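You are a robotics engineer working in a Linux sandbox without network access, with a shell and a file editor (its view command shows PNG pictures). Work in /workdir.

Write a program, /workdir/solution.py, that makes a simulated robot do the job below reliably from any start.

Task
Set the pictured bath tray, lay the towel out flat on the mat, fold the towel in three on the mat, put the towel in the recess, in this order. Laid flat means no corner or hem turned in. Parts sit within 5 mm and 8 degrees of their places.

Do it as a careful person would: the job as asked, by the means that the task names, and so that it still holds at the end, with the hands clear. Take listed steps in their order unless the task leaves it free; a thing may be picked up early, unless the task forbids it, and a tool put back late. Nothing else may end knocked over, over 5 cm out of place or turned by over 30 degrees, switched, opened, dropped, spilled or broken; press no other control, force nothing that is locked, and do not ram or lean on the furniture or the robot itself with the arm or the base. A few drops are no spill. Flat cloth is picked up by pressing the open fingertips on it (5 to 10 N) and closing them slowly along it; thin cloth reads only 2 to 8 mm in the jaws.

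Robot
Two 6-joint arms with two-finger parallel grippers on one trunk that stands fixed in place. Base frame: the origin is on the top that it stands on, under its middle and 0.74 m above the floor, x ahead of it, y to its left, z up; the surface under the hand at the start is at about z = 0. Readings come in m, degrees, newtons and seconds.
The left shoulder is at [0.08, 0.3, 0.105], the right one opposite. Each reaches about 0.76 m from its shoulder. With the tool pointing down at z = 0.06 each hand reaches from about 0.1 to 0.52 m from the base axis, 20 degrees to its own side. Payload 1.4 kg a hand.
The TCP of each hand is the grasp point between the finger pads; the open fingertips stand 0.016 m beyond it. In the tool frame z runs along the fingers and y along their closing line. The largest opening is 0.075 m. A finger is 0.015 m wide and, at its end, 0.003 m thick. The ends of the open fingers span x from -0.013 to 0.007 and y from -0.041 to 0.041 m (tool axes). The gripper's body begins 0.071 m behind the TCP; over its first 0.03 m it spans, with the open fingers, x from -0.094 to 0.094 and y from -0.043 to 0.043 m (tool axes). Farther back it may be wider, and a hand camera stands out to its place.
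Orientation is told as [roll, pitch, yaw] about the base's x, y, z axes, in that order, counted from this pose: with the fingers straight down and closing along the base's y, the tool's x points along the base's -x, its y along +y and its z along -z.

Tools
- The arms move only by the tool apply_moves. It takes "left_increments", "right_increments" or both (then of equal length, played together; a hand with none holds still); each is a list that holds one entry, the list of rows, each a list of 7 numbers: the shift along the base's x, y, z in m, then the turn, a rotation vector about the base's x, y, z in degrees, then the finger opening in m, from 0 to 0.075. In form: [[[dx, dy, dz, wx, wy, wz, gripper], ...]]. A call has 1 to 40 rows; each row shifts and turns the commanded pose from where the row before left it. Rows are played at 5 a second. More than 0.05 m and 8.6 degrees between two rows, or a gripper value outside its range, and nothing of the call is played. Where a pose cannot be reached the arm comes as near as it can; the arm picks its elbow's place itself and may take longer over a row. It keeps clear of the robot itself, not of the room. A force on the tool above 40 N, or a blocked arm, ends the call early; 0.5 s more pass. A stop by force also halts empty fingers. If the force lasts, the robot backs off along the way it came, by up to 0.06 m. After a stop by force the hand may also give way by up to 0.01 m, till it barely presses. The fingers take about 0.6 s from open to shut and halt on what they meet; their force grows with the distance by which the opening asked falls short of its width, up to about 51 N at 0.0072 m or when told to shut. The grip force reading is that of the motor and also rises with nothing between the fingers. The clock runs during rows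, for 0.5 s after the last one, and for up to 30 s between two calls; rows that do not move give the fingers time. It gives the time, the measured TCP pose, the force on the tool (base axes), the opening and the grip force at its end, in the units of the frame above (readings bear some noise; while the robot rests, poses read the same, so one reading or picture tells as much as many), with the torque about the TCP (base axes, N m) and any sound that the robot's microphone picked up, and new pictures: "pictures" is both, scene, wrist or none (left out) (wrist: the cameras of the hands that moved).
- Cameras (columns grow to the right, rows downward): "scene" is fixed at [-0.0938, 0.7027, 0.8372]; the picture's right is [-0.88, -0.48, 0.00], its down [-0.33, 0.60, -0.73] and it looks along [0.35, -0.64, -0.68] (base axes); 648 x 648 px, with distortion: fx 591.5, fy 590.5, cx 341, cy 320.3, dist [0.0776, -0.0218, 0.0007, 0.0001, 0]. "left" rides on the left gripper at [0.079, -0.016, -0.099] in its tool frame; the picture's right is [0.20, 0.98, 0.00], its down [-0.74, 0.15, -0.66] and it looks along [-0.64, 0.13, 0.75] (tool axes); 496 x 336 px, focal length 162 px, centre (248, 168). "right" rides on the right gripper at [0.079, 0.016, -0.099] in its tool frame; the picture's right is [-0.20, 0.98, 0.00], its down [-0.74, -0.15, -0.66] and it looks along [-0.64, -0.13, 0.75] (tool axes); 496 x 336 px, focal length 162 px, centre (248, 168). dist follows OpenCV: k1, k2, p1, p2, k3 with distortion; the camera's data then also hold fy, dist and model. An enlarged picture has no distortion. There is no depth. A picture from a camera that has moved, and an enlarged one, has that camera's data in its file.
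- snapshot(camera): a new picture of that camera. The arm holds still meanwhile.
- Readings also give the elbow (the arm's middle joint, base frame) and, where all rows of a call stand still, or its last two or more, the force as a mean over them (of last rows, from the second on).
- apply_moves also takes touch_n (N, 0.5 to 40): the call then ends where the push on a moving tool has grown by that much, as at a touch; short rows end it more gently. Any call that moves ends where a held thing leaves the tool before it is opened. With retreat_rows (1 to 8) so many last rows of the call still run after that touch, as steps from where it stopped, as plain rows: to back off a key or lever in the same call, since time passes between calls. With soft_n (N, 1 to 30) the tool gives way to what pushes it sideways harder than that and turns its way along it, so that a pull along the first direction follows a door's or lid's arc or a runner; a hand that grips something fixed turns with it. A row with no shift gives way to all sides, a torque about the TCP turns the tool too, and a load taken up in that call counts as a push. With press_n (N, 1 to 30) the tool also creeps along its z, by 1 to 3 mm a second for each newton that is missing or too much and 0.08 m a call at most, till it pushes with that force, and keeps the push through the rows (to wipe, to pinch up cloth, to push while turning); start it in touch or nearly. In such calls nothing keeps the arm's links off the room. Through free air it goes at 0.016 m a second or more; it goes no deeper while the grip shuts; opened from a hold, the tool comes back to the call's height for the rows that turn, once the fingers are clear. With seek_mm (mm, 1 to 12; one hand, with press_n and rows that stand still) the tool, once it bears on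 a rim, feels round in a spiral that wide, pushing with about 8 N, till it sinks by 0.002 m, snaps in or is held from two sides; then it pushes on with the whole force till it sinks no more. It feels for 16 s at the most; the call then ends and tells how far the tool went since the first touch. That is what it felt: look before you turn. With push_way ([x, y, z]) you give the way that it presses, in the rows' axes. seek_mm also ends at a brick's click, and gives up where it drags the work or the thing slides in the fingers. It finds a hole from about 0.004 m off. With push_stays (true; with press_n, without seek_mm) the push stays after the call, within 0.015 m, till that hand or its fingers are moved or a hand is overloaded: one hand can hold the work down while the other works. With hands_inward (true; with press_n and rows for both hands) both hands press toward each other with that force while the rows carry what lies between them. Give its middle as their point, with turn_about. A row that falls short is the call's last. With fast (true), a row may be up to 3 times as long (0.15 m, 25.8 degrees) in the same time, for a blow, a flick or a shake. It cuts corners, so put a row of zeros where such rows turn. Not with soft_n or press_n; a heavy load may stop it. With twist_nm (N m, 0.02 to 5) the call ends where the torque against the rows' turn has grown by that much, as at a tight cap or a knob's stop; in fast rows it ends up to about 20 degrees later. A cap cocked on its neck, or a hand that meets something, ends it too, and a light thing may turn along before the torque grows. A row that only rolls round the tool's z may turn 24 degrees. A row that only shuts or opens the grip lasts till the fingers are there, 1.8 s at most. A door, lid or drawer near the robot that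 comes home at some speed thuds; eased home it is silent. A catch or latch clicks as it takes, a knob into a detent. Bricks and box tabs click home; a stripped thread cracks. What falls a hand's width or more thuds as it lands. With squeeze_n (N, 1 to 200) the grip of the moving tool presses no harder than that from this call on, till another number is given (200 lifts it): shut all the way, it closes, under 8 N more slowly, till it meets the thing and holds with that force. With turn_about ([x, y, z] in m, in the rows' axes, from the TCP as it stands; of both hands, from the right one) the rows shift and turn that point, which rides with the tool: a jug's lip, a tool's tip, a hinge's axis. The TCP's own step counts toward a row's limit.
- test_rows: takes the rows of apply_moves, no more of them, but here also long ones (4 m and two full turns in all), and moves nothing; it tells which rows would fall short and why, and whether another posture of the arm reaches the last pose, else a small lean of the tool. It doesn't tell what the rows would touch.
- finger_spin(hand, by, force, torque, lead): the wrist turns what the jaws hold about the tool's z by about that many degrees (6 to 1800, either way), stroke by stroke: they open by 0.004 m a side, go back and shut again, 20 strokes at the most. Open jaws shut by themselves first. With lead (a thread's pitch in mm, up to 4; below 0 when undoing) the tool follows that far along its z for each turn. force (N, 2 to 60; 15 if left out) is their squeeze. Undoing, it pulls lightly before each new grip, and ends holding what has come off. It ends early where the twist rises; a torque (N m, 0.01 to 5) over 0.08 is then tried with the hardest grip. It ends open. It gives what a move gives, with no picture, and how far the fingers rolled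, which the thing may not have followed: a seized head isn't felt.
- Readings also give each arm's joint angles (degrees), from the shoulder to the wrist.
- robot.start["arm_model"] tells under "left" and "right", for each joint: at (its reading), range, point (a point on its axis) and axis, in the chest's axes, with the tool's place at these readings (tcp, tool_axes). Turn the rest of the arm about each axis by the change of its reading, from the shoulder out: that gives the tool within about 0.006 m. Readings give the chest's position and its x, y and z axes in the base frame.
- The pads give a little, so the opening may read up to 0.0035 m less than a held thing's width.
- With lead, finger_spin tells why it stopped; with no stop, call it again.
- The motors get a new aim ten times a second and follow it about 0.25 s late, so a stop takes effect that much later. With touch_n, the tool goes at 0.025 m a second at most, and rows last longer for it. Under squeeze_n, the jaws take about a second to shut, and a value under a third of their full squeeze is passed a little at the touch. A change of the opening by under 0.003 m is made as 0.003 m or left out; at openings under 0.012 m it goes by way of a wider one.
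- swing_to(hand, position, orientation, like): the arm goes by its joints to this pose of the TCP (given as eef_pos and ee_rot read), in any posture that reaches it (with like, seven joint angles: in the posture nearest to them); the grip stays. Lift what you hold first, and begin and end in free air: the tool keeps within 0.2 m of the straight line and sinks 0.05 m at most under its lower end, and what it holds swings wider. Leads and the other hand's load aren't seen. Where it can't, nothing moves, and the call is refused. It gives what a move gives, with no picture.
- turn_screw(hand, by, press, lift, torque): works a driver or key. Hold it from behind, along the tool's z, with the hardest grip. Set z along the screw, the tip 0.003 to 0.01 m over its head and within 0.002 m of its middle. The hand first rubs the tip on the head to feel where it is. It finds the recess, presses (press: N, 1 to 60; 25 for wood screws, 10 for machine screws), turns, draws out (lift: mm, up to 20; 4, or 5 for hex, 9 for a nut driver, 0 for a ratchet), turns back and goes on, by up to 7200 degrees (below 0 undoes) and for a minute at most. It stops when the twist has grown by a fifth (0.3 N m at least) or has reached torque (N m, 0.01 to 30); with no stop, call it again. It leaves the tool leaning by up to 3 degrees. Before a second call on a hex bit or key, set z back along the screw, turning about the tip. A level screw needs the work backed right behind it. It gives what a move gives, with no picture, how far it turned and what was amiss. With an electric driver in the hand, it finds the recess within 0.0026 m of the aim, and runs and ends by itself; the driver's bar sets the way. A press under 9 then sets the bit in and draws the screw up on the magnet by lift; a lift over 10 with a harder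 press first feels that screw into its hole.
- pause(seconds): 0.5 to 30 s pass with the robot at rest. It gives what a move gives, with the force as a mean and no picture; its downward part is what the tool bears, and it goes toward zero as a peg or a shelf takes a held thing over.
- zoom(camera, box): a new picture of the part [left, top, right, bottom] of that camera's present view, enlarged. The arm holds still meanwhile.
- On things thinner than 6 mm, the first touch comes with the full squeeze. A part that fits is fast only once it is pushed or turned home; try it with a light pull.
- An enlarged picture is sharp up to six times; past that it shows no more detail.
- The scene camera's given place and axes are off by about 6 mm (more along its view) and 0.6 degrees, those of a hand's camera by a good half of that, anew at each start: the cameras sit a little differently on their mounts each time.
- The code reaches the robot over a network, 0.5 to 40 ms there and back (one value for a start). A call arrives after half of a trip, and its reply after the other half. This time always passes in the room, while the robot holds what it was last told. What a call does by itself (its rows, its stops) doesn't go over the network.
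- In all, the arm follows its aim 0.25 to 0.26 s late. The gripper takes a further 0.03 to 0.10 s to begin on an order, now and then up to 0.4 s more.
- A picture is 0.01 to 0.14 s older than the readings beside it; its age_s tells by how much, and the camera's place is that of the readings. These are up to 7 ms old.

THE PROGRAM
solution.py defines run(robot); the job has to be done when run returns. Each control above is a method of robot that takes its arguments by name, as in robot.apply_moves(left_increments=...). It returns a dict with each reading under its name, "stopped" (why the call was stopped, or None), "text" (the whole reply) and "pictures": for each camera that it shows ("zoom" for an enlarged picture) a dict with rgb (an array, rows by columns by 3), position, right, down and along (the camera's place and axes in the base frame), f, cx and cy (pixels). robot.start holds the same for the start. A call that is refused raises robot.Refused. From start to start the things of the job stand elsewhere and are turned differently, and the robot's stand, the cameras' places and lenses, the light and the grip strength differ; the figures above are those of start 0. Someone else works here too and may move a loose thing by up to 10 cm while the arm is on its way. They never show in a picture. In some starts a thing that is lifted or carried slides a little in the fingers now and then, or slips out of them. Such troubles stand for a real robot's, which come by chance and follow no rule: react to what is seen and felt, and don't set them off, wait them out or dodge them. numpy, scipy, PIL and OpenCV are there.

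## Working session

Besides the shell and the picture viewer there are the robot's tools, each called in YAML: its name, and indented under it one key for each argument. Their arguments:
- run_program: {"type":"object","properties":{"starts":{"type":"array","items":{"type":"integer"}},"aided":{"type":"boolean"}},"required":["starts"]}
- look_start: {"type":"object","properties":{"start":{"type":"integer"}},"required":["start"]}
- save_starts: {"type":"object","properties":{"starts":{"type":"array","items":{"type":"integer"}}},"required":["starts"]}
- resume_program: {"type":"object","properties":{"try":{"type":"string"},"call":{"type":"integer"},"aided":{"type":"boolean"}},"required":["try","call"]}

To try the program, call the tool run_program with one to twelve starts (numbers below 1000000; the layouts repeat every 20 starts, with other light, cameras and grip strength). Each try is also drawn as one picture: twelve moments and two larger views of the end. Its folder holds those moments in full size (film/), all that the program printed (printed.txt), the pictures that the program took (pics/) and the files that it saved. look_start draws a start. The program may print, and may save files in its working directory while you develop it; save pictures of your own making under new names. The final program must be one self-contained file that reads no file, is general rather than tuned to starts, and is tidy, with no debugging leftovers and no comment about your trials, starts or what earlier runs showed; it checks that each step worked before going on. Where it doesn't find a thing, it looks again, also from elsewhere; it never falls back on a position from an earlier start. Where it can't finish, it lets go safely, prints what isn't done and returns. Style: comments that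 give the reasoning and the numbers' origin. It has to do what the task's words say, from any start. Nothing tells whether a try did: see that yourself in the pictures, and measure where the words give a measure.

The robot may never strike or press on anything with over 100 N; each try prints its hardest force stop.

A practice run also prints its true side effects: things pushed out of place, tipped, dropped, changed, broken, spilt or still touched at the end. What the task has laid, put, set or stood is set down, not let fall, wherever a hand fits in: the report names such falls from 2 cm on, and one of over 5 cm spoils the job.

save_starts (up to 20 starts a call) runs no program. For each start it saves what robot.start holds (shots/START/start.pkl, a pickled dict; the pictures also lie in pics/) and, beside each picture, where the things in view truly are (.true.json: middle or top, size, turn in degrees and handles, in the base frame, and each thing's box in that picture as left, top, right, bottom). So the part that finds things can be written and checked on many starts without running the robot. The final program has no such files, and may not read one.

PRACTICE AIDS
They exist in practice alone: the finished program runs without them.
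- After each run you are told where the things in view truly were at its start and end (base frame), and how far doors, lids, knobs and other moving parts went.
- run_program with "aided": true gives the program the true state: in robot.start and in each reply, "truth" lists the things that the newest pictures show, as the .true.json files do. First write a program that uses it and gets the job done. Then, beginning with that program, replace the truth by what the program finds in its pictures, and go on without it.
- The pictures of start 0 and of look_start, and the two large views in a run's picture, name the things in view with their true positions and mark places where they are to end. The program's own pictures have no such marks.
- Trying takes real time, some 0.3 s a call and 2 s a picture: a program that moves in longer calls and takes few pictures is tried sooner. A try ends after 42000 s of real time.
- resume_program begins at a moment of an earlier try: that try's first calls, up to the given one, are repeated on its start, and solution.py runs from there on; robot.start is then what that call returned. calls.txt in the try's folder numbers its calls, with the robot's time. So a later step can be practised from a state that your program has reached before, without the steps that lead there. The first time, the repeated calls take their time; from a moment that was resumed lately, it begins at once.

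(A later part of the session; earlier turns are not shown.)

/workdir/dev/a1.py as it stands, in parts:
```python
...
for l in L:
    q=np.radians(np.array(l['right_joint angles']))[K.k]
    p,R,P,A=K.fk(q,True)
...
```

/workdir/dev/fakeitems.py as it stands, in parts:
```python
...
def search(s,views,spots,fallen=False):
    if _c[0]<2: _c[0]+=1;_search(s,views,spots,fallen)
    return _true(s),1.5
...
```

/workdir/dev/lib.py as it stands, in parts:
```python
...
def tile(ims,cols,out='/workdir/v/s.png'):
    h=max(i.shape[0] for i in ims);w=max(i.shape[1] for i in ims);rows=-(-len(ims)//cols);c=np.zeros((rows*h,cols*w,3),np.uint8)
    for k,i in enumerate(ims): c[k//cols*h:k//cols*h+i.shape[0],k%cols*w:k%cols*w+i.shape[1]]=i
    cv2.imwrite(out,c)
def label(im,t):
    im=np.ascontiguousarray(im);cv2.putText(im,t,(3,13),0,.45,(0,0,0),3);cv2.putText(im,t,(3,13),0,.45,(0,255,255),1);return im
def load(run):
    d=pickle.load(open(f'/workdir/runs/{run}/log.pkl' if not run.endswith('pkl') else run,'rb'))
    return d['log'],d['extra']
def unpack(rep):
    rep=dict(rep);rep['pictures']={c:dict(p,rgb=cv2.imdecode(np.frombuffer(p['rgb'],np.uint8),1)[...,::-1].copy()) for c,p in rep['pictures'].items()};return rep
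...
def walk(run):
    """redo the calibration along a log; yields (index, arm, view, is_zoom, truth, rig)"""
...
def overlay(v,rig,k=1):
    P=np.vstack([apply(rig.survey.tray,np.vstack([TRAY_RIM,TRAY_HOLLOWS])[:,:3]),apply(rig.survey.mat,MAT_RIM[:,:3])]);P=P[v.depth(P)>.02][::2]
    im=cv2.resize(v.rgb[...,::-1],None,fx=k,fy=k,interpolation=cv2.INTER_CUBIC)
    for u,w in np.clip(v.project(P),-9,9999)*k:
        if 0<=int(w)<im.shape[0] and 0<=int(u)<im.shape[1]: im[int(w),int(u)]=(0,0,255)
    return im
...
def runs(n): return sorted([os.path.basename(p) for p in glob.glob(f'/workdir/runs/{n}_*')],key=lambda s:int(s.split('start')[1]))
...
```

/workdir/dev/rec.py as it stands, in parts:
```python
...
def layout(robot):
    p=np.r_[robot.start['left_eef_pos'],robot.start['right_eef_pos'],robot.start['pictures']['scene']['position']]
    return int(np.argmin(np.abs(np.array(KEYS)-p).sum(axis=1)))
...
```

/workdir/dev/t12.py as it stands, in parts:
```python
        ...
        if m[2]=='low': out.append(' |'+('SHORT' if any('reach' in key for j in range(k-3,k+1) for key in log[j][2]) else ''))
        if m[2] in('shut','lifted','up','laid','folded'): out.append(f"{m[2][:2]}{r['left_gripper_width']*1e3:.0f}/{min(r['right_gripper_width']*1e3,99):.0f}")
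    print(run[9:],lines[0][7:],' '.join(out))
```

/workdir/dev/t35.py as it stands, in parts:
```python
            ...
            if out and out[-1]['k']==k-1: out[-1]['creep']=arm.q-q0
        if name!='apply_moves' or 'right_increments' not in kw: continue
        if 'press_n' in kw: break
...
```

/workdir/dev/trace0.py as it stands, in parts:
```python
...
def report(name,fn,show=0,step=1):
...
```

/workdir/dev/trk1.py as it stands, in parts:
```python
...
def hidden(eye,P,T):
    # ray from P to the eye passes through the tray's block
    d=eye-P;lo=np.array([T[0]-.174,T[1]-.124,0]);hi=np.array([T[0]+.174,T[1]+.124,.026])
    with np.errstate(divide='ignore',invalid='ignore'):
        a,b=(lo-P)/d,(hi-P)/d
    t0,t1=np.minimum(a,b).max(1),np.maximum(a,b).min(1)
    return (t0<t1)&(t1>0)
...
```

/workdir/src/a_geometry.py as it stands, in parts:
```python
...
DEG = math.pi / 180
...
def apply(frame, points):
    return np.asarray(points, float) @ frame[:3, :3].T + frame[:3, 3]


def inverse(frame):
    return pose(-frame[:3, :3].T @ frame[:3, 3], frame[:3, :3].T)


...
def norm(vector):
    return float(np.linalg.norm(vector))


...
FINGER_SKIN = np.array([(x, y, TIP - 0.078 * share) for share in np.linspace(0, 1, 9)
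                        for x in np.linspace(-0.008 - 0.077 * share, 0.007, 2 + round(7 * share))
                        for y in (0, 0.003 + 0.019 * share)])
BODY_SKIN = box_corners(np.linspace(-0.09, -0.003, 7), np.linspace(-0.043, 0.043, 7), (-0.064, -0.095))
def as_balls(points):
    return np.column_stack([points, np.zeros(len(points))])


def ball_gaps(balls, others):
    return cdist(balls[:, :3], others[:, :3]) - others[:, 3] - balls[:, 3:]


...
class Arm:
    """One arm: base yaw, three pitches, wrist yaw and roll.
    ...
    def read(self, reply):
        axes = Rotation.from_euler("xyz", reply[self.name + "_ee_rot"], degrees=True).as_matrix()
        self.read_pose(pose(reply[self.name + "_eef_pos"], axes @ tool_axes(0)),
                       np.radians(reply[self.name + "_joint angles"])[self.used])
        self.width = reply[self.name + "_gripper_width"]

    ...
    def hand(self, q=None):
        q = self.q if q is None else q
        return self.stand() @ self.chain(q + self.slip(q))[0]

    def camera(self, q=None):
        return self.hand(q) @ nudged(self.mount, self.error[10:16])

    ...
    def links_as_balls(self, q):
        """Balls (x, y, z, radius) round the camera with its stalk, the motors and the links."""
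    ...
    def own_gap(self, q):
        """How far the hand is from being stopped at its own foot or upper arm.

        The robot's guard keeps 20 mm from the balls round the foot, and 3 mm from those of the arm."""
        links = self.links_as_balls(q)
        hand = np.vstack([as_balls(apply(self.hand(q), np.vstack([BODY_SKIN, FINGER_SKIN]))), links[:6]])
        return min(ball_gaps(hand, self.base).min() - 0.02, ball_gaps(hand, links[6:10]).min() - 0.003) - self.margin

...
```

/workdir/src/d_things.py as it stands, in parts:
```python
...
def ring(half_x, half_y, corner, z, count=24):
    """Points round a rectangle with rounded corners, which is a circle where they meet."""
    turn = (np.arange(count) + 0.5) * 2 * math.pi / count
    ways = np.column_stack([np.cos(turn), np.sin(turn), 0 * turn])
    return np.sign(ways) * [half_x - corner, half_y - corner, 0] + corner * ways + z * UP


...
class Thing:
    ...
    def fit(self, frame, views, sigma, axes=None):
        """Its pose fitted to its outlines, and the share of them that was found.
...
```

View /workdir/v/s.png

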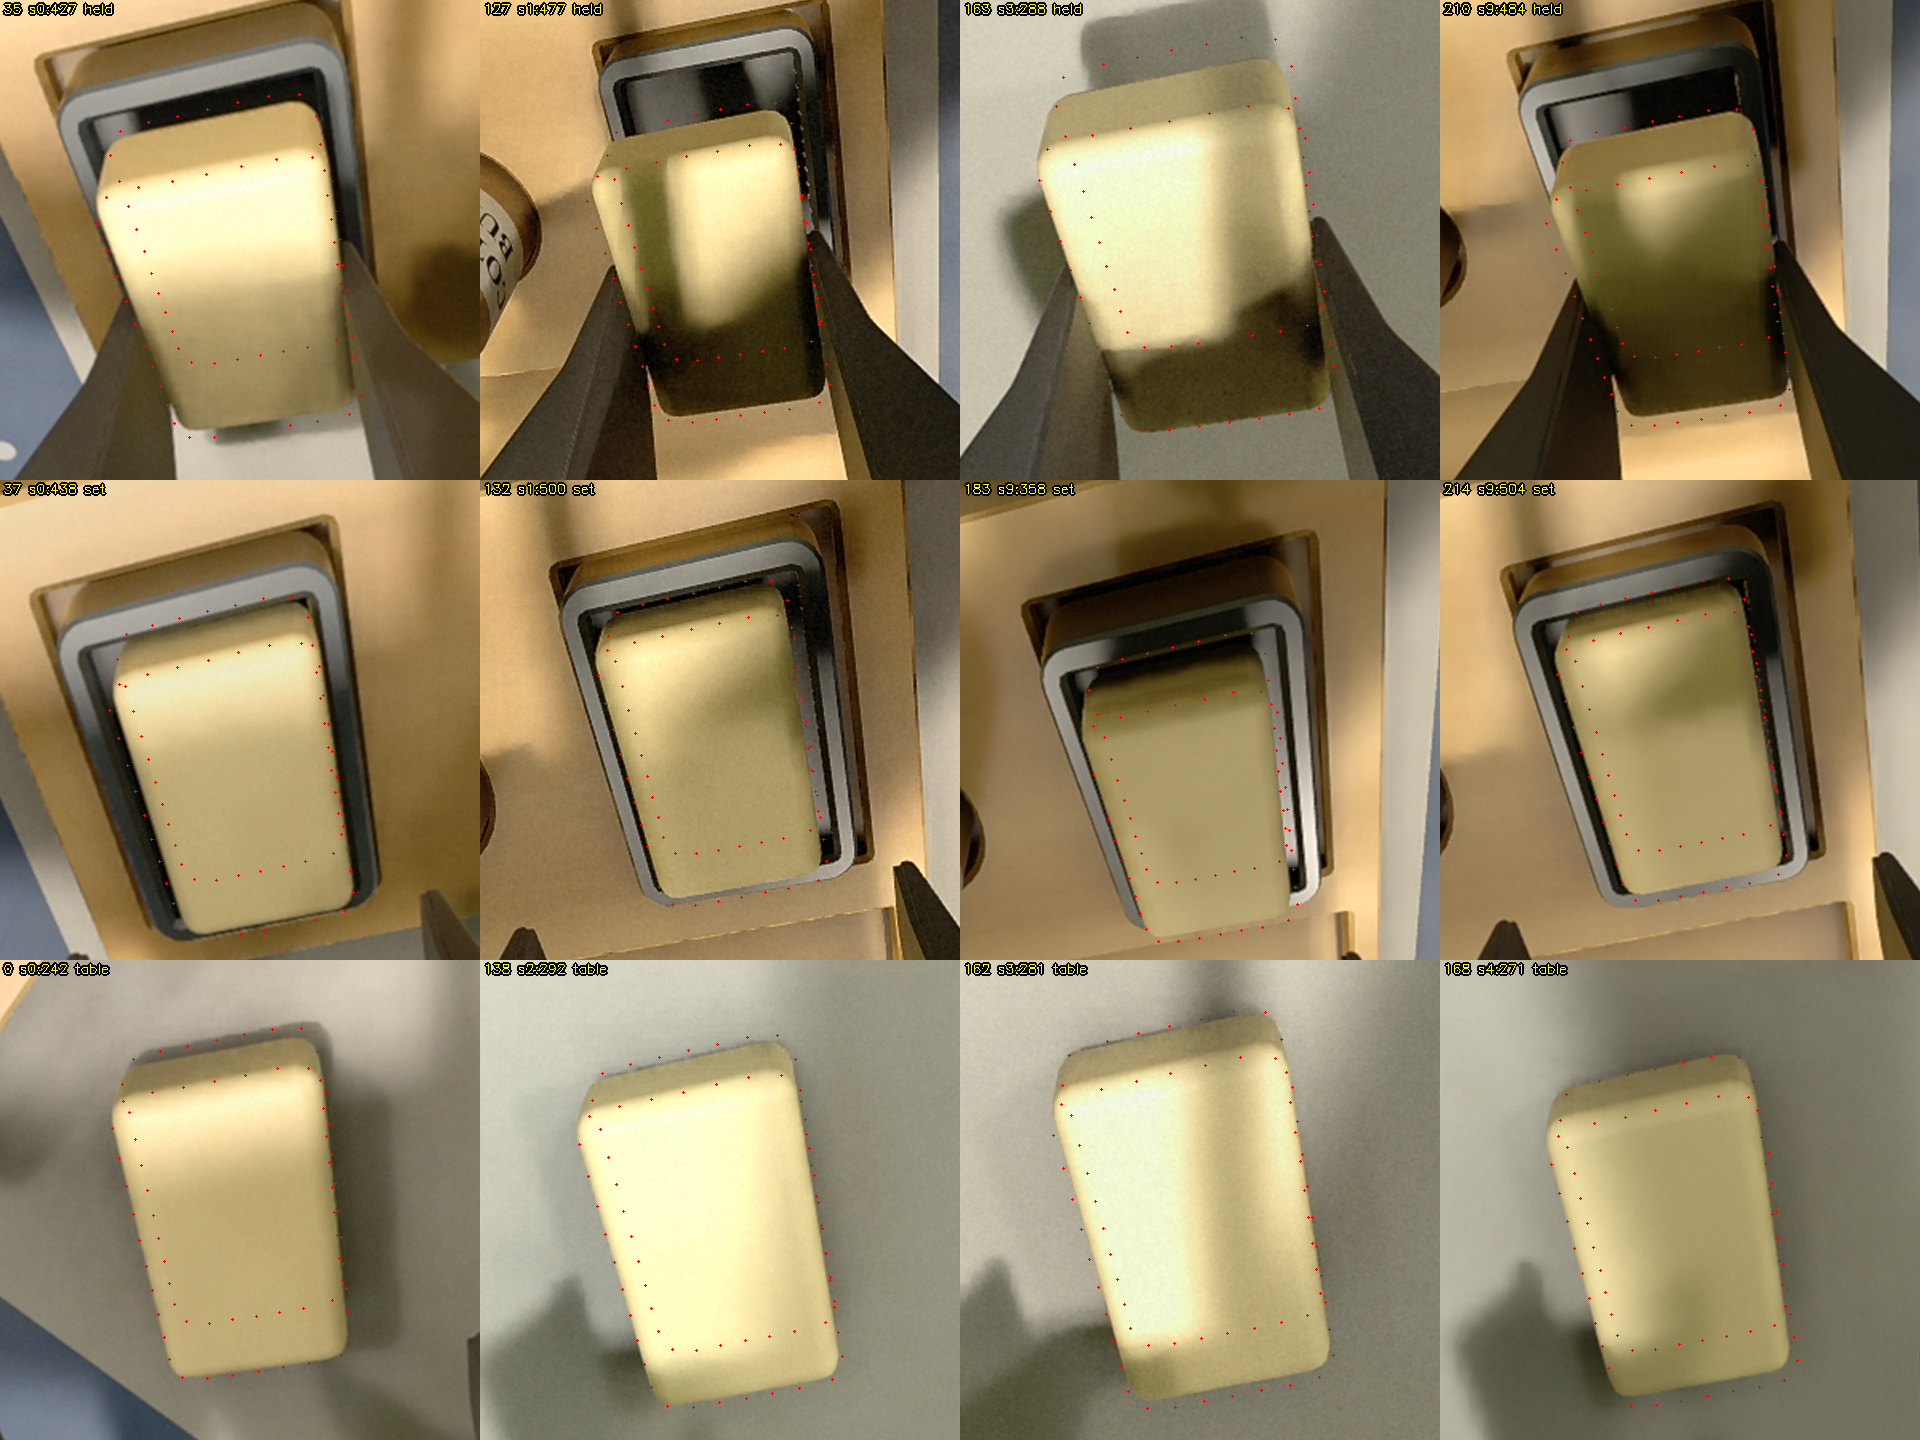

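```bash
cd /workdir/dev; cat > t41.py <<'E'
from trace0 import *
import trace0
old=cases
def good(name):
    for c in old(name):
        d=c[1]
        if d['fitted'] and d['truth'][name]['tilt']<15: yield c
trace0.cases=good
for b,c,bot in eval(sys.argv[1]):
    H=[np.vstack([ring((27.5-i)/1e3,(17.5-i)/1e3,(c-i)/1e3,z/1e3) for i,z in((b*bot,0),(0,1.5*b*bot),(0,21-1.5*b),(b,21))])]
    def fn(th,f,v,s,a,k):
        th.hulls=H
        if k=='held': v.hidden[:]=0
        return th.fit(f,[v],s,a)
    print(b,c,bot);report('soap',fn)
E
python3 t41.py "[(1.6,5,0),(1.6,5,1),(2.2,5,1)]" > c0.txt & python3 t41.py "[(2.2,4,1),(2.8,5,1),(1.2,4,1)]"; wait; cat c0.txt
```

```text
2.2 4 1
held 133 med [-0.1  0.2 -0.9 -0.2] p90 [0.9 1.7 1.5 2.1] bad 3 score [0.76 0.82 0.9 ]
table 6 med [-0.4 -0.1  0.4  0.2] p90 [1.3 1.1 0.7 0.2] bad 0 score [0.99 0.99 1.  ]
set 41 med [ 0.6  1.3 -0.8  3.6] p90 [1.3 2.9 2.  8.4] bad 21 score [0.82 0.88 0.96]
time 0.016610627704196506
2.8 5 1
held 133 med [-0.2 -0.3  0.3  0.5] p90 [0.9 1.3 1.3 1.9] bad 2 score [0.71 0.8  0.89]
table 6 med [-0.6  0.1  1.   0.2] p90 [1.2 1.2 1.3 0.2] bad 0 score [0.83 0.83 0.89]
set 41 med [0.5 0.9 0.1 2.5] p90 [1.2 3.3 1.5 9. ] bad 13 score [0.79 0.88 0.93]
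time 0.01642444266213311
1.2 4 1
held 133 med [-0.1  1.1 -2.1  0.1] p90 [1.1 2.  2.8 4.6] bad 22 score [0.71 0.8  0.89]
table 6 med [-0.  -0.4 -1.1  0.2] p90 [1.2 1.2 1.6 0.2] bad 0 score [0.88 0.93 1.  ]
set 41 med [ 0.5  1.6 -2.2  6.3] p90 [ 1.3  3.2  3.5 10.6] bad 27 score [0.81 0.86 0.92]
time 0.01642021867964003
1.6 5 0
held 133 med [-0.1  1.5 -1.7  1.3] p90 [1.  2.4 2.3 6.2] bad 41 score [0.7  0.76 0.82]
table 6 med [ 0.  -0.4 -0.6  0.2] p90 [1.2 1.2 1.1 0.2] bad 0 score [0.85 0.85 0.89]
set 41 med [ 0.5  1.5 -1.9  4. ] p90 [ 1.2  3.7  3.  11.2] bad 23 score [0.7  0.77 0.87]
time 0.0175401594903734
1.6 5 1
held 133 med [-0.2  0.5 -1.3 -0.2] p90 [0.9 1.8 2.  3.8] bad 16 score [0.7  0.79 0.86]
table 6 med [-0.2 -0.3 -0.4  0.2] p90 [1.2 1.2 0.9 0.2] bad 0 score [0.94 0.95 1.  ]
set 41 med [ 0.5  1.4 -1.4  4.6] p90 [1.2 3.  2.9 8.7] bad 25 score [0.79 0.83 0.91]
time 0.016893494129180908
2.2 5 1
held 133 med [-0.2  0.1 -0.5 -0.3] p90 [0.9 1.5 1.3 2.5] bad 3 score [0.66 0.79 0.89]
table 6 med [-0.5 -0.1  0.6  0.2] p90 [1.3 1.1 1.  0.2] bad 0 score [0.97 0.98 0.99]
set 41 med [ 0.5  0.9 -0.5  3.1] p90 [1.2 2.5 1.7 6.6] bad 17 score [0.79 0.84 0.92]
time 0.01631579531563653
```

```bash
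cd /workdir/dev; cat > t42.py <<'E'
from lib import *
import lib
last={}
old=lib.fit_edges
def spy(*a,**k):
    r=old(*a,**k);last['r']=r;last['prior']=a[1];return r
lib.fit_edges=spy
run=sys.argv[1];ims=[];qs=np.radians([[-40,30,80,80,90,0],[0,0,120,60,90,0],[0,40,70,70,90,0]]);prev=None
for k,arm,v,z,truth,rig in walk(run):
    if k>int(sys.argv[2]): break
    if arm is None or z: continue
    T=inverse(rig.survey.tray);cur=np.array([apply(T,arm.hand(q)[:3,3]) for q in [arm.q,*qs]]);x,cov,seen,found=last['r']
    if prev is not None and arm is parm and k>20:
        jump=np.linalg.norm(cur[1:]-prev[1:],axis=1).max()*1000;chi=x@np.linalg.inv(last['prior'])@x
        if jump>2.5 or (not v.fitted and seen>60):
            print(k,v.fitted,'seen',seen,'found',found,'chi %.0f jump %.1f'%(chi,jump),'sig',(np.sqrt(np.diag(last['prior']))[:3]*1000).round(1),(x[:3]*1000).round(1))
            if v.fitted: ims.append(label(overlay(v,rig),f'{k} {jump:.0f}'))
    prev,parm=cur,arm
if ims: tile(ims[:12],4)
E
python3 t42.py 012_start5 470; grep -E "^\[(39[0-9]|4[0-6][0-9]) " ../runs/012_start5/notes.txt | cut -c1-150
```

```text
428 False seen 108 found 22 chi 8 jump 0.0 sig [1.9 2.6 0.9] [-1.2  1.1 -0.3]
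430 False seen 167 found 54 chi 9 jump 0.0 sig [5.2 2.8 1.2] [-0.5  1.   0.1]
441 False seen 191 found 32 chi 2 jump 0.0 sig [2.  2.9 0.9] [-1.2 -0.1 -0.1]
447 False seen 176 found 27 chi 2 jump 0.0 sig [2.  2.9 0.9] [-0.8 -0.1 -0.4]
453 False seen 175 found 26 chi 4 jump 0.0 sig [2.1 2.9 0.9] [-0.9  0.9 -0.5]
459 False seen 172 found 34 chi 2 jump 0.0 sig [2.1 2.9 0.9] [-0.4 -0.9  0.7]
465 False seen 167 found 33 chi 7 jump 0.0 sig [2.1 2.9 0.9] [-0.6  1.6 -0.8]
468 False seen 187 found 25 chi 1 jump 0.0 sig [2.1 2.9 0.9] [-0.5 -0.4 -0. ]
[392 435s] stock 3 soap 1.52 err(0,0,-1) tilt 0/0 yaw -0
[392 435s] stock 3 dish 1.23 err(-3,2,-11) tilt 4/0 yaw -3
[392 435s] pick plan dish 1.1 tilt -32 0.075 tray
[396 450s] last look True 1.23 err(-3,-3,-11) tilt 4/0 yaw 2
[402 462s] gripped 0.0552 0.05 err(-2,-3,-11) tilt 4/0 yaw 2
[405 463s] held True 0.62 at [ 208.8 -322.6   13.3] err(-0,-13,-4) tilt 3/0 yaw 1
[405 463s]    wide 0.81 [-0.1 13.3  2.5] err(-1,-0,-1) tilt 4/0 yaw 0
[405 463s] TROUBLE the right arm has no clear way
[407 463s] held True 0.9 at [ 209.  -309.3   15.6] err(-0,-0,-1) tilt 2/0 yaw -0
[410 469s] held False 0.7 at [  -9.4 -669.8    3.5] err(13,-18,-2) tilt 6/5 yaw 1
[415 472s] held False 0.84 at [ -16.  -656.6    4.5] err(15,-19,-1) tilt 3/6 yaw 2
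[419 475s] held False 0.85 at [ -18.1 -655.5    3.4] err(13,-19,0) tilt 2/4 yaw 2
[419 475s] probe [-1.8  0.7  3.4] 2.8 0.0 [1.1, -5.4, 3.0]
[420 477s] down 1.4 [0.1, -1.0, 3.9]
[428 495s] stock 3 soap 1.33 err(7,-11,-1) tilt 0/0 yaw 4
[428 495s] stock 3 dish 1.07 err(15,-19,1) tilt 2/0 yaw 9
[428 495s] pick plan dish 0.2 tilt -2 0.075 tray
[431 502s] last look False 0.8 err(20,-16,1) tilt 2/0 yaw 12
[436 509s] gripped 0.0498 0.05 err(18,-20,1) tilt 2/0 yaw 2
[439 511s] held True 0.8 at [ -12.8 -652.    36.9] err(16,-19,1) tilt 4/0 yaw 2
[442 515s] held False 0.74 at [ 205.5 -308.7   46.5] err(2,-13,-2) tilt 1/3 yaw 2
[448 519s] held False 0.86 at [ 210.1 -311.8   28.1] err(3,-17,-2) tilt 4/2 yaw 1
[454 523s] held False 0.82 at [ 207.  -308.2   24.1] err(3,-18,-3) tilt 4/5 yaw 1
[460 528s] held True 0.8 at [ 207.  -311.5   26.5] err(2,-22,-1) tilt 2/6 yaw 1
[466 532s] held False 0.79 at [ 208.4 -310.2   23.3] err(2,-23,-1) tilt 1/1 yaw 1
[466 532s] probe [-0.9 -1.7  7.3] 5.9 0.001 [-0.6, 1.3, 8.1]
[469 534s] held False 0.63 at [ 208.4 -309.6   34.1] err(3,-23,-1) tilt 1/1 yaw 1
```

View /workdir/v/s.png

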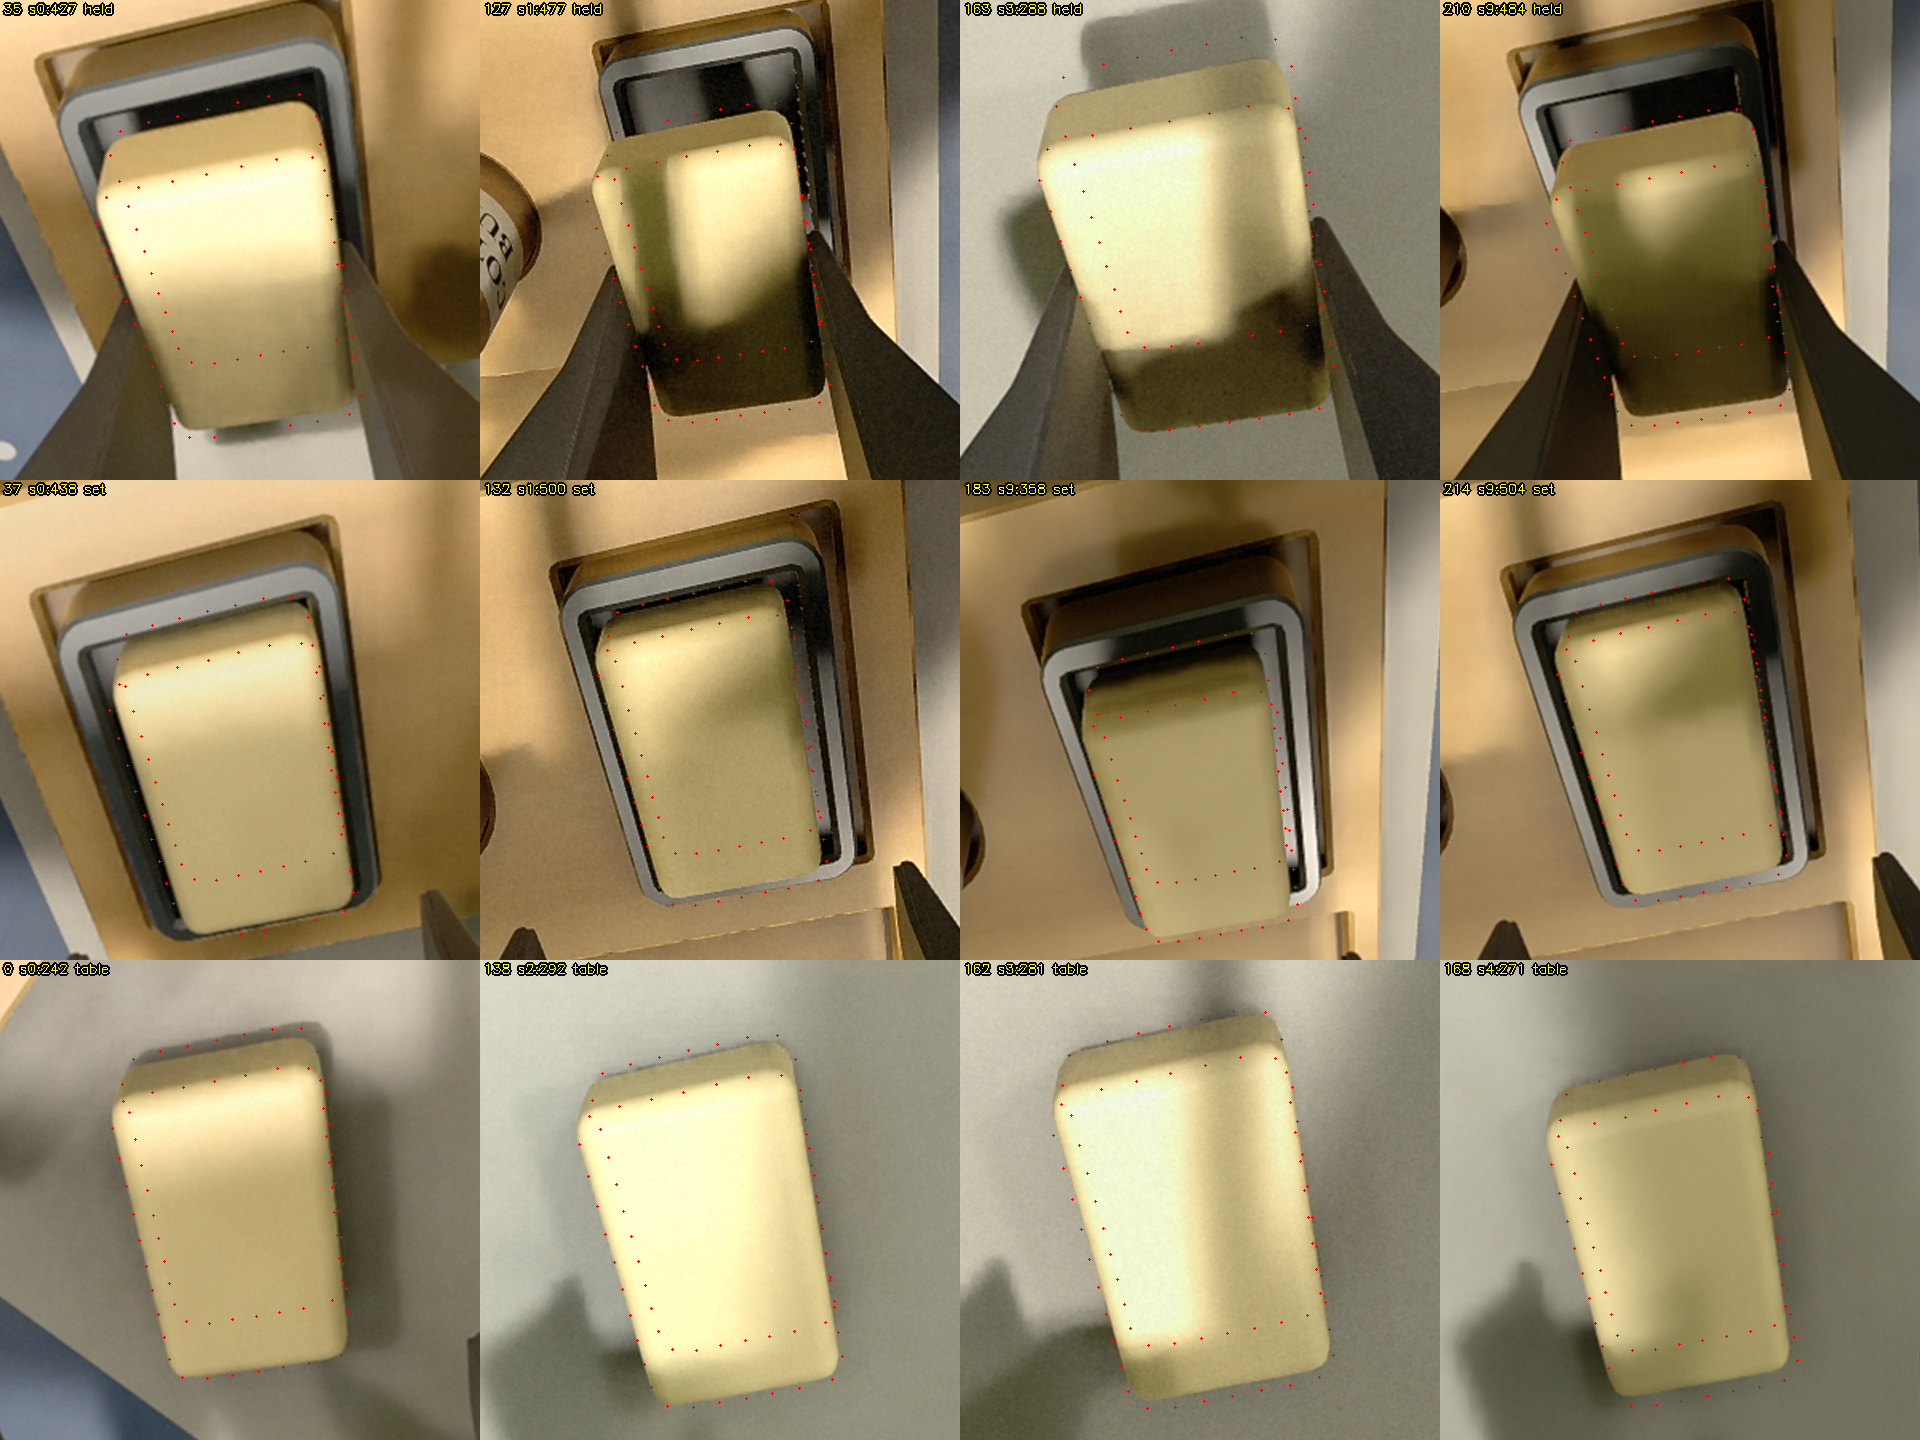

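```bash
cd /workdir; grep -E "^\[(19[0-9]|2[0-3][0-9]) " runs/012_start11/notes.txt | cut -c1-150; cd dev; python3 - <<'E'
from lib import *
log,_=load('012_start11')
for k in range(198,206):
    n,kw,r,w=log[k]
    if n=='apply_moves': print(k,r['right_joint angles'],r['right_eef_pos'],r['right_ee_rot'],r['stopped'],[l[:300] for l in r['text'].split('\n') if 'short' in l])
del log
for s in(1,10):
    log,_=load(f'012_start{s}');last=None
    for k,(n,kw,r,w) in enumerate(log):
        if 'right_eef_pos' in r: pos=r['right_eef_pos'],r['right_ee_rot'],r['right_gripper_width']
        for t in r.get('truth') or []:
            if t['name'].startswith('shampoo'):
                if last and norm(np.subtract(t['centre'],last[1]))>.004: print(s,'shampoo moved between',last[0],k,last[1],t['centre'],t['tilt'])
                last=(k,t['centre'])
    print([ (k,[l for l in r['text'].split('\n') if 'ound' in l and 'thud' in l]) for k,(n,kw,r,w) in enumerate(log) if 'thud' in r['text']])
E
```

```text
[192 211s] held True 1.0 at [ 289.7 -308.6   80.7] err(1,0,-0) tilt 0/2
[192 211s] probe [-1.1 -0.1  2.7] 2.1 0.002999999999999995 [-0.5, -0.2, 2.0]
[193 212s] down -0.1 [0.2, -0.4, 1.7]
[197 215s] CHECK lid 1.97 [1. 1.] [-0.1 -0.1 -0.2] err(0,0,-0) tilt 0/0 [0.296, -0.307, 0.087]
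[197 215s] pick plan dish 0.7 tilt -35 0.075 tray
[200 226s] last look True 1.5 err(-2,1,-1) tilt 0/0 yaw -0
[202 228s] TROUBLE a move was cut short by the robot's guard
[210 239s] stock 3 soap 1.49 err(0,-0,-0) tilt 0/0 yaw 1
[210 239s] stock 3 dish 1.42 err(-1,1,-1) tilt 0/0 yaw 0
[210 239s] pick plan dish 0.6 tilt -35 0.075 tray
[213 247s] last look True 1.55 err(-2,1,-1) tilt 0/0 yaw 0
[214 248s] TROUBLE a move was cut short by the robot's guard
[222 259s] stock 3 soap 1.61 err(0,-0,-0) tilt 0/0 yaw 0
[222 259s] stock 3 dish 1.35 err(-1,1,-2) tilt 0/0 yaw -1
[222 259s] pick plan dish 0.6 tilt -35 0.075 tray
[225 268s] last look True 1.62 err(-2,1,-2) tilt 0/0 yaw 0
[226 269s] TROUBLE a move was cut short by the robot's guard
[234 280s] stock 3 soap 1.47 err(-0,-0,-1) tilt 0/0 yaw 0
[234 280s] stock 3 dish 1.34 err(-1,1,-2) tilt 0/0 yaw -0
[234 280s] pick plan dish 0.6 tilt -35 0.075 tray
[237 288s] last look True 1.63 err(-2,1,-2) tilt 0/0 yaw 0
[238 289s] TROUBLE a move was cut short by the robot's guard
198 [-82.4, -20.6, 0.0, 143.2, 63.8, 56.9, 75.6] [0.2029, -0.416, 0.083] [1.9, 33.6, -159.3] None []
201 [-82.5, -19.6, 0.0, 145.2, 60.5, 56.9, 75.4] [0.203, -0.4167, 0.0721] [2.2, 33.5, -159.1] None ["right hand out of reach, approached as far as the arm can: row 2 (row 2: the arm would meet the robot's body; short by 0.003 m and 0.0 degrees)"]
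202 [-82.5, -19.6, 0.0, 145.2, 60.2, 56.9, 75.4] [0.2029, -0.4176, 0.0718] [2.6, 33.5, -158.9] None ["right hand out of reach, approached as far as the arm can: row 1 (row 1: the arm would meet the robot's body; short by 0.006 m and 0.0 degrees)"]
203 [-82.5, -19.6, 0.0, 145.3, 60.2, 56.9, 75.4] [0.2029, -0.4176, 0.0717] [2.6, 33.5, -158.9] None []
204 [-82.0, -24.0, 0.0, 133.7, 74.7, 56.8, 76.0] [0.2048, -0.4192, 0.1317] [4.0, 33.2, -158.1] None []
205 [-50.8, 5.6, 0.0, 75.2, 80.9, 64.4, 74.8] [0.3548, -0.4871, 0.2674] [25.7, 18.2, -117.1] None []
1 shampoo moved between 14 15 [0.289, -0.564, 0.039] [0.257, -0.785, 0.039] 0
1 shampoo moved between 15 15 [0.257, -0.785, 0.039] [0.289, -0.564, 0.039] 0
1 shampoo moved between 18 18 [0.289, -0.564, 0.039] [0.257, -0.785, 0.039] 0
1 shampoo moved between 18 19 [0.257, -0.785, 0.039] [0.289, -0.564, 0.039] 0
1 shampoo moved between 224 225 [0.291, -0.567, 0.039] [0.289, -0.52, 0.013] 90
1 shampoo moved between 344 344 [0.289, -0.52, 0.013] [0.257, -0.785, 0.039] 0
1 shampoo moved between 344 345 [0.257, -0.785, 0.039] [0.289, -0.52, 0.013] 90
1 shampoo moved between 345 345 [0.289, -0.52, 0.013] [0.257, -0.785, 0.039] 0
1 shampoo moved between 345 346 [0.257, -0.785, 0.039] [0.289, -0.52, 0.013] 90
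1 shampoo moved between 562 562 [0.289, -0.52, 0.013] [0.257, -0.785, 0.039] 0
1 shampoo moved between 562 563 [0.257, -0.785, 0.039] [0.289, -0.52, 0.013] 90
[]
10 shampoo moved between 17 17 [0.339, -0.614, 0.039] [0.307, -0.835, 0.039] 0
10 shampoo moved between 17 18 [0.307, -0.835, 0.039] [0.339, -0.614, 0.039] 0
10 shampoo moved between 18 18 [0.339, -0.614, 0.039] [0.307, -0.835, 0.039] 0
10 shampoo moved between 18 19 [0.307, -0.835, 0.039] [0.339, -0.614, 0.039] 0
10 shampoo moved between 332 333 [0.339, -0.614, 0.039] [0.352, -0.639, 0.014] 90
10 shampoo moved between 339 340 [0.357, -0.639, 0.014] [0.368, -0.645, 0.016] 98
10 shampoo moved between 342 343 [0.37, -0.647, 0.016] [0.368, -0.641, 0.013] 90
10 shampoo moved between 943 944 [0.368, -0.641, 0.013] [0.307, -0.835, 0.039] 0
10 shampoo moved between 944 944 [0.307, -0.835, 0.039] [0.368, -0.641, 0.013] 90
10 shampoo moved between 944 945 [0.368, -0.641, 0.013] [0.307, -0.835, 0.039] 0
10 shampoo moved between 945 945 [0.307, -0.835, 0.039] [0.368, -0.641, 0.013] 90
10 shampoo moved between 945 946 [0.368, -0.641, 0.013] [0.307, -0.835, 0.039] 0
10 shampoo moved between 946 946 [0.307, -0.835, 0.039] [0.368, -0.641, 0.013] 90
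10 shampoo moved between 946 947 [0.368, -0.641, 0.013] [0.307, -0.835, 0.039] 0
10 shampoo moved between 947 947 [0.307, -0.835, 0.039] [0.368, -0.641, 0.013] 90
10 shampoo moved between 948 948 [0.368, -0.641, 0.013] [0.307, -0.835, 0.039] 0
10 shampoo moved between 948 949 [0.307, -0.835, 0.039] [0.368, -0.641, 0.013] 90
10 shampoo moved between 949 949 [0.368, -0.641, 0.013] [0.307, -0.835, 0.039] 0
10 shampoo moved between 949 950 [0.307, -0.835, 0.039] [0.368, -0.641, 0.013] 90
10 shampoo moved between 965 966 [0.368, -0.641, 0.013] [0.307, -0.835, 0.039] 0
10 shampoo moved between 966 966 [0.307, -0.835, 0.039] [0.368, -0.641, 0.013] 90
10 shampoo moved between 966 967 [0.368, -0.641, 0.013] [0.307, -0.835, 0.039] 0
10 shampoo moved between 967 967 [0.307, -0.835, 0.039] [0.368, -0.641, 0.013] 90
10 shampoo moved between 967 968 [0.368, -0.641, 0.013] [0.307, -0.835, 0.039] 0
10 shampoo moved between 968 968 [0.307, -0.835, 0.039] [0.368, -0.641, 0.013] 90
10 shampoo moved between 968 969 [0.368, -0.641, 0.013] [0.307, -0.835, 0.039] 0
10 shampoo moved between 969 969 [0.307, -0.835, 0.039] [0.368, -0.641, 0.013] 90
10 shampoo moved between 969 970 [0.368, -0.641, 0.013] [0.307, -0.835, 0.039] 0
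10 shampoo moved between 970 970 [0.307, -0.835, 0.039] [0.368, -0.641, 0.013] 90
10 shampoo moved between 970 971 [0.368, -0.641, 0.013] [0.307, -0.835, 0.039] 0
10 shampoo moved between 971 971 [0.307, -0.835, 0.039] [0.368, -0.641, 0.013] 90
10 shampoo moved between 972 972 [0.368, -0.641, 0.013] [0.307, -0.835, 0.039] 0
10 shampoo moved between 972 973 [0.307, -0.835, 0.039] [0.368, -0.641, 0.013] 90
10 shampoo moved between 973 973 [0.368, -0.641, 0.013] [0.307, -0.835, 0.039] 0
10 shampoo moved between 973 974 [0.307, -0.835, 0.039] [0.368, -0.641, 0.013] 90
10 shampoo moved between 981 982 [0.368, -0.641, 0.013] [0.307, -0.835, 0.039] 0
10 shampoo moved between 982 982 [0.307, -0.835, 0.039] [0.368, -0.641, 0.013] 90
10 shampoo moved between 982 983 [0.368, -0.641, 0.013] [0.307, -0.835, 0.039] 0
10 shampoo moved between 983 983 [0.307, -0.835, 0.039] [0.368, -0.641, 0.013] 90
10 shampoo moved between 984 984 [0.368, -0.641, 0.013] [0.307, -0.835, 0.039] 0
10 shampoo moved between 984 985 [0.307, -0.835, 0.039] [0.368, -0.641, 0.013] 90
10 shampoo moved between 985 985 [0.368, -0.641, 0.013] [0.307, -0.835, 0.039] 0
10 shampoo moved between 985 986 [0.307, -0.835, 0.039] [0.368, -0.641, 0.013] 90
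10 shampoo moved between 986 986 [0.368, -0.641, 0.013] [0.307, -0.835, 0.039] 0
10 shampoo moved between 986 987 [0.307, -0.835, 0.039] [0.368, -0.641, 0.013] 90
10 shampoo moved between 987 987 [0.368, -0.641, 0.013] [0.307, -0.835, 0.039] 0
10 shampoo moved between 987 988 [0.307, -0.835, 0.039] [0.368, -0.641, 0.013] 90
10 shampoo moved between 988 988 [0.368, -0.641, 0.013] [0.307, -0.835, 0.039] 0
10 shampoo moved between 988 989 [0.307, -0.835, 0.039] [0.368, -0.641, 0.013] 90
10 shampoo moved between 989 989 [0.368, -0.641, 0.013] [0.307, -0.835, 0.039] 0
10 shampoo moved between 989 990 [0.307, -0.835, 0.039] [0.368, -0.641, 0.013] 90
10 shampoo moved between 997 998 [0.368, -0.641, 0.013] [0.307, -0.835, 0.039] 0
10 shampoo moved between 998 998 [0.307, -0.835, 0.039] [0.368, -0.641, 0.013] 90
10 shampoo moved between 998 999 [0.368, -0.641, 0.013] [0.307, -0.835, 0.039] 0
10 shampoo moved between 999 999 [0.307, -0.835, 0.039] [0.368, -0.641, 0.013] 90
10 shampoo moved between 1000 1000 [0.368, -0.641, 0.013] [0.307, -0.835, 0.039] 0
10 shampoo moved between 1000 1001 [0.307, -0.835, 0.039] [0.368, -0.641, 0.013] 90
10 shampoo moved between 1001 1001 [0.368, -0.641, 0.013] [0.307, -0.835, 0.039] 0
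10 shampoo moved between 1001 1002 [0.307, -0.835, 0.039] [0.368, -0.641, 0.013] 90
10 shampoo moved between 1002 1002 [0.368, -0.641, 0.013] [0.307, -0.835, 0.039] 0
10 shampoo moved between 1002 1003 [0.307, -0.835, 0.039] [0.368, -0.641, 0.013] 90
10 shampoo moved between 1003 1003 [0.368, -0.641, 0.013] [0.307, -0.835, 0.039] 0
10 shampoo moved between 1003 1004 [0.307, -0.835, 0.039] [0.368, -0.641, 0.013] 90
10 shampoo moved between 1004 1004 [0.368, -0.641, 0.013] [0.307, -0.835, 0.039] 0
10 shampoo moved between 1004 1005 [0.307, -0.835, 0.039] [0.368, -0.641, 0.013] 90
10 shampoo moved between 1005 1005 [0.368, -0.641, 0.013] [0.307, -0.835, 0.039] 0
10 shampoo moved between 1005 1006 [0.307, -0.835, 0.039] [0.368, -0.641, 0.013] 90
10 shampoo moved between 1013 1014 [0.368, -0.641, 0.013] [0.307, -0.835, 0.039] 0
10 shampoo moved between 1014 1014 [0.307, -0.835, 0.039] [0.368, -0.641, 0.013] 90
10 shampoo moved between 1014 1015 [0.368, -0.641, 0.013] [0.307, -0.835, 0.039] 0
10 shampoo moved between 1015 1015 [0.307, -0.835, 0.039] [0.368, -0.641, 0.013] 90
10 shampoo moved between 1016 1016 [0.368, -0.641, 0.013] [0.307, -0.835, 0.039] 0
10 shampoo moved between 1016 1017 [0.307, -0.835, 0.039] [0.368, -0.641, 0.013] 90
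10 shampoo moved between 1017 1017 [0.368, -0.641, 0.013] [0.307, -0.835, 0.039] 0
10 shampoo moved between 1017 1018 [0.307, -0.835, 0.039] [0.368, -0.641, 0.013] 90
10 shampoo moved between 1018 1018 [0.368, -0.641, 0.013] [0.307, -0.835, 0.039] 0
10 shampoo moved between 1018 1019 [0.307, -0.835, 0.039] [0.368, -0.641, 0.013] 90
10 shampoo moved between 1019 1019 [0.368, -0.641, 0.013] [0.307, -0.835, 0.039] 0
10 shampoo moved between 1019 1020 [0.307, -0.835, 0.039] [0.368, -0.641, 0.013] 90
10 shampoo moved between 1020 1020 [0.368, -0.641, 0.013] [0.307, -0.835, 0.039] 0
10 shampoo moved between 1020 1021 [0.307, -0.835, 0.039] [0.368, -0.641, 0.013] 90
10 shampoo moved between 1021 1021 [0.368, -0.641, 0.013] [0.307, -0.835, 0.039] 0
10 shampoo moved between 1021 1022 [0.307, -0.835, 0.039] [0.368, -0.641, 0.013] 90
[]
```

```bash
cd /workdir; grep -E "^\[(21[6-9]|22[0-9]) " runs/012_start1/notes.txt | cut -c1-130; grep -E "^\[(32[2-9]|33[0-9]) " runs/012_start10/notes.txt | cut -c1-130; cd dev; cat > t43.py <<'E'
from lib import *
import gc
seen=set();G=[]
for run in runs('012')+runs('011')+runs('009')+runs('008'):
    try: log,_=load(run)
    except Exception: continue
    arms={n:Arm(n,unpack(log[0][2])) for n in('left','right')}
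    for k,(n,kw,r,w) in enumerate(log):
        if n!='apply_moves': continue
        for a in arms.values(): a.read(r)
        for l in r['text'].split('\n'):
            if 'short by' in l and 'would meet' in l:
                a=arms[l.split()[0]];key=(a.name,*np.round(a.q/(6*DEG)))
                if key in seen: continue
                seen.add(key);G.append((run,k,a.name,a.q.copy(),a.width,re.search(r"would meet ([^;]*)",l).group(1)))
                links=a.links_as_balls(a.q);hand=np.vstack([as_balls(apply(a.hand(),np.vstack([BODY_SKIN,FINGER_SKIN]))),links[:6]]);g=ball_gaps(hand,a.base);i=np.unravel_index(g.argmin(),g.shape)
                if 'body' in l: print(run,k,a.name[0],(a.q/DEG).round(),G[-1][-1][-8:],'own %.3f'%a.own_gap(a.q),'nearest',i[0]-len(hand),(hand[i[0]]-[*a.foot[:2],0,0]).round(3),'cam',(a.camera()[:3,3]-[*a.foot[:2],0]).round(3))
    del log;gc.collect()
pickle.dump(G,open('guards.pkl','wb'))
E
python3 t43.py | head -30
```

```text
[216 251s] CHECK dish 1.6 [0.85 0.78] [ 2.5 -0.7 -2.6] err(0,-0,-4) tilt 2/0 yaw -0 [0.172, -0.257, 0.026]
[216 251s] pick plan soap 0.2 tilt 0 0.065 dish
[219 260s] last look False 1.88 err(-0,-2,-1) tilt 0/0 yaw -0
[225 269s] gripped 0.0346 0.035 err(-16,-12,-2) tilt 0/4 yaw -1
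[228 270s] held False 0.46 at [ 306.3 -460.7   29. ] err(4,-12,-14) tilt 4/4 yaw 0
[228 270s]    wide 0.83 [-3.3 10.2 13.3] err(1,-2,-0) tilt 9/4 yaw -0
[324 315s] CHECK soap 1.84 [0.9  0.76] [-0.  -0.7  5.7] err(1,1,-3) tilt 1/0 yaw 0 [0.218, -0.31, 0.039]
[324 315s] pick plan soap 0.8 tilt 0 0.053000000000000005 dish
[324 315s] TROUBLE the right arm has no clear way
[332 333s] stock 3 soap 0.92 err(114,-322,-21) tilt 90/0 yaw -2
[332 333s] pick plan soap 0.7 tilt 48 0.075 table
[335 340s] last look False 0.81 err(134,-320,-21) tilt 90/0 yaw 3
[335 340s] pick plan soap 1.2 tilt 48 0.075 table
[338 342s] last look False 0.7 err(140,-317,-21) tilt 90/0 yaw 4
012_start11 201 r [-82. -20. 145.  61.  57.  76.] t's body own 0.043 nearest -175 [ 0.031 -0.11   0.116  0.   ] cam [ 0.157 -0.124  0.199]
012_start11 380 r [-82. -20. 145.  60.  57.  78.] t's body own 0.042 nearest -175 [ 0.032 -0.108  0.117  0.   ] cam [ 0.158 -0.128  0.198]
012_start11 500 r [-76. -21. 146.  57.  63.  83.] t's body own 0.046 nearest -175 [ 0.04  -0.11   0.116  0.   ] cam [ 0.175 -0.122  0.185]
012_start11 772 r [-77. -22. 146.  57.  63.  83.] t's body own 0.043 nearest -175 [ 0.039 -0.107  0.116  0.   ] cam [ 0.173 -0.12   0.186]
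012_start11 833 r [-83. -20. 145.  61.  57.  75.] t's body own 0.043 nearest -176 [ 0.046 -0.105  0.091  0.   ] cam [ 0.156 -0.124  0.2  ]
012_start11 999 r [-82. -21. 146.  60.  57.  78.] t's body own 0.040 nearest -175 [ 0.032 -0.106  0.117  0.   ] cam [ 0.158 -0.125  0.199]
008_start1 88 l [ 19. -26. 146.  59.  91.  20.] t's body own -0.016 nearest -6 [ 0.016 -0.066  0.132  0.019] cam [ 0.019 -0.066  0.128]
```

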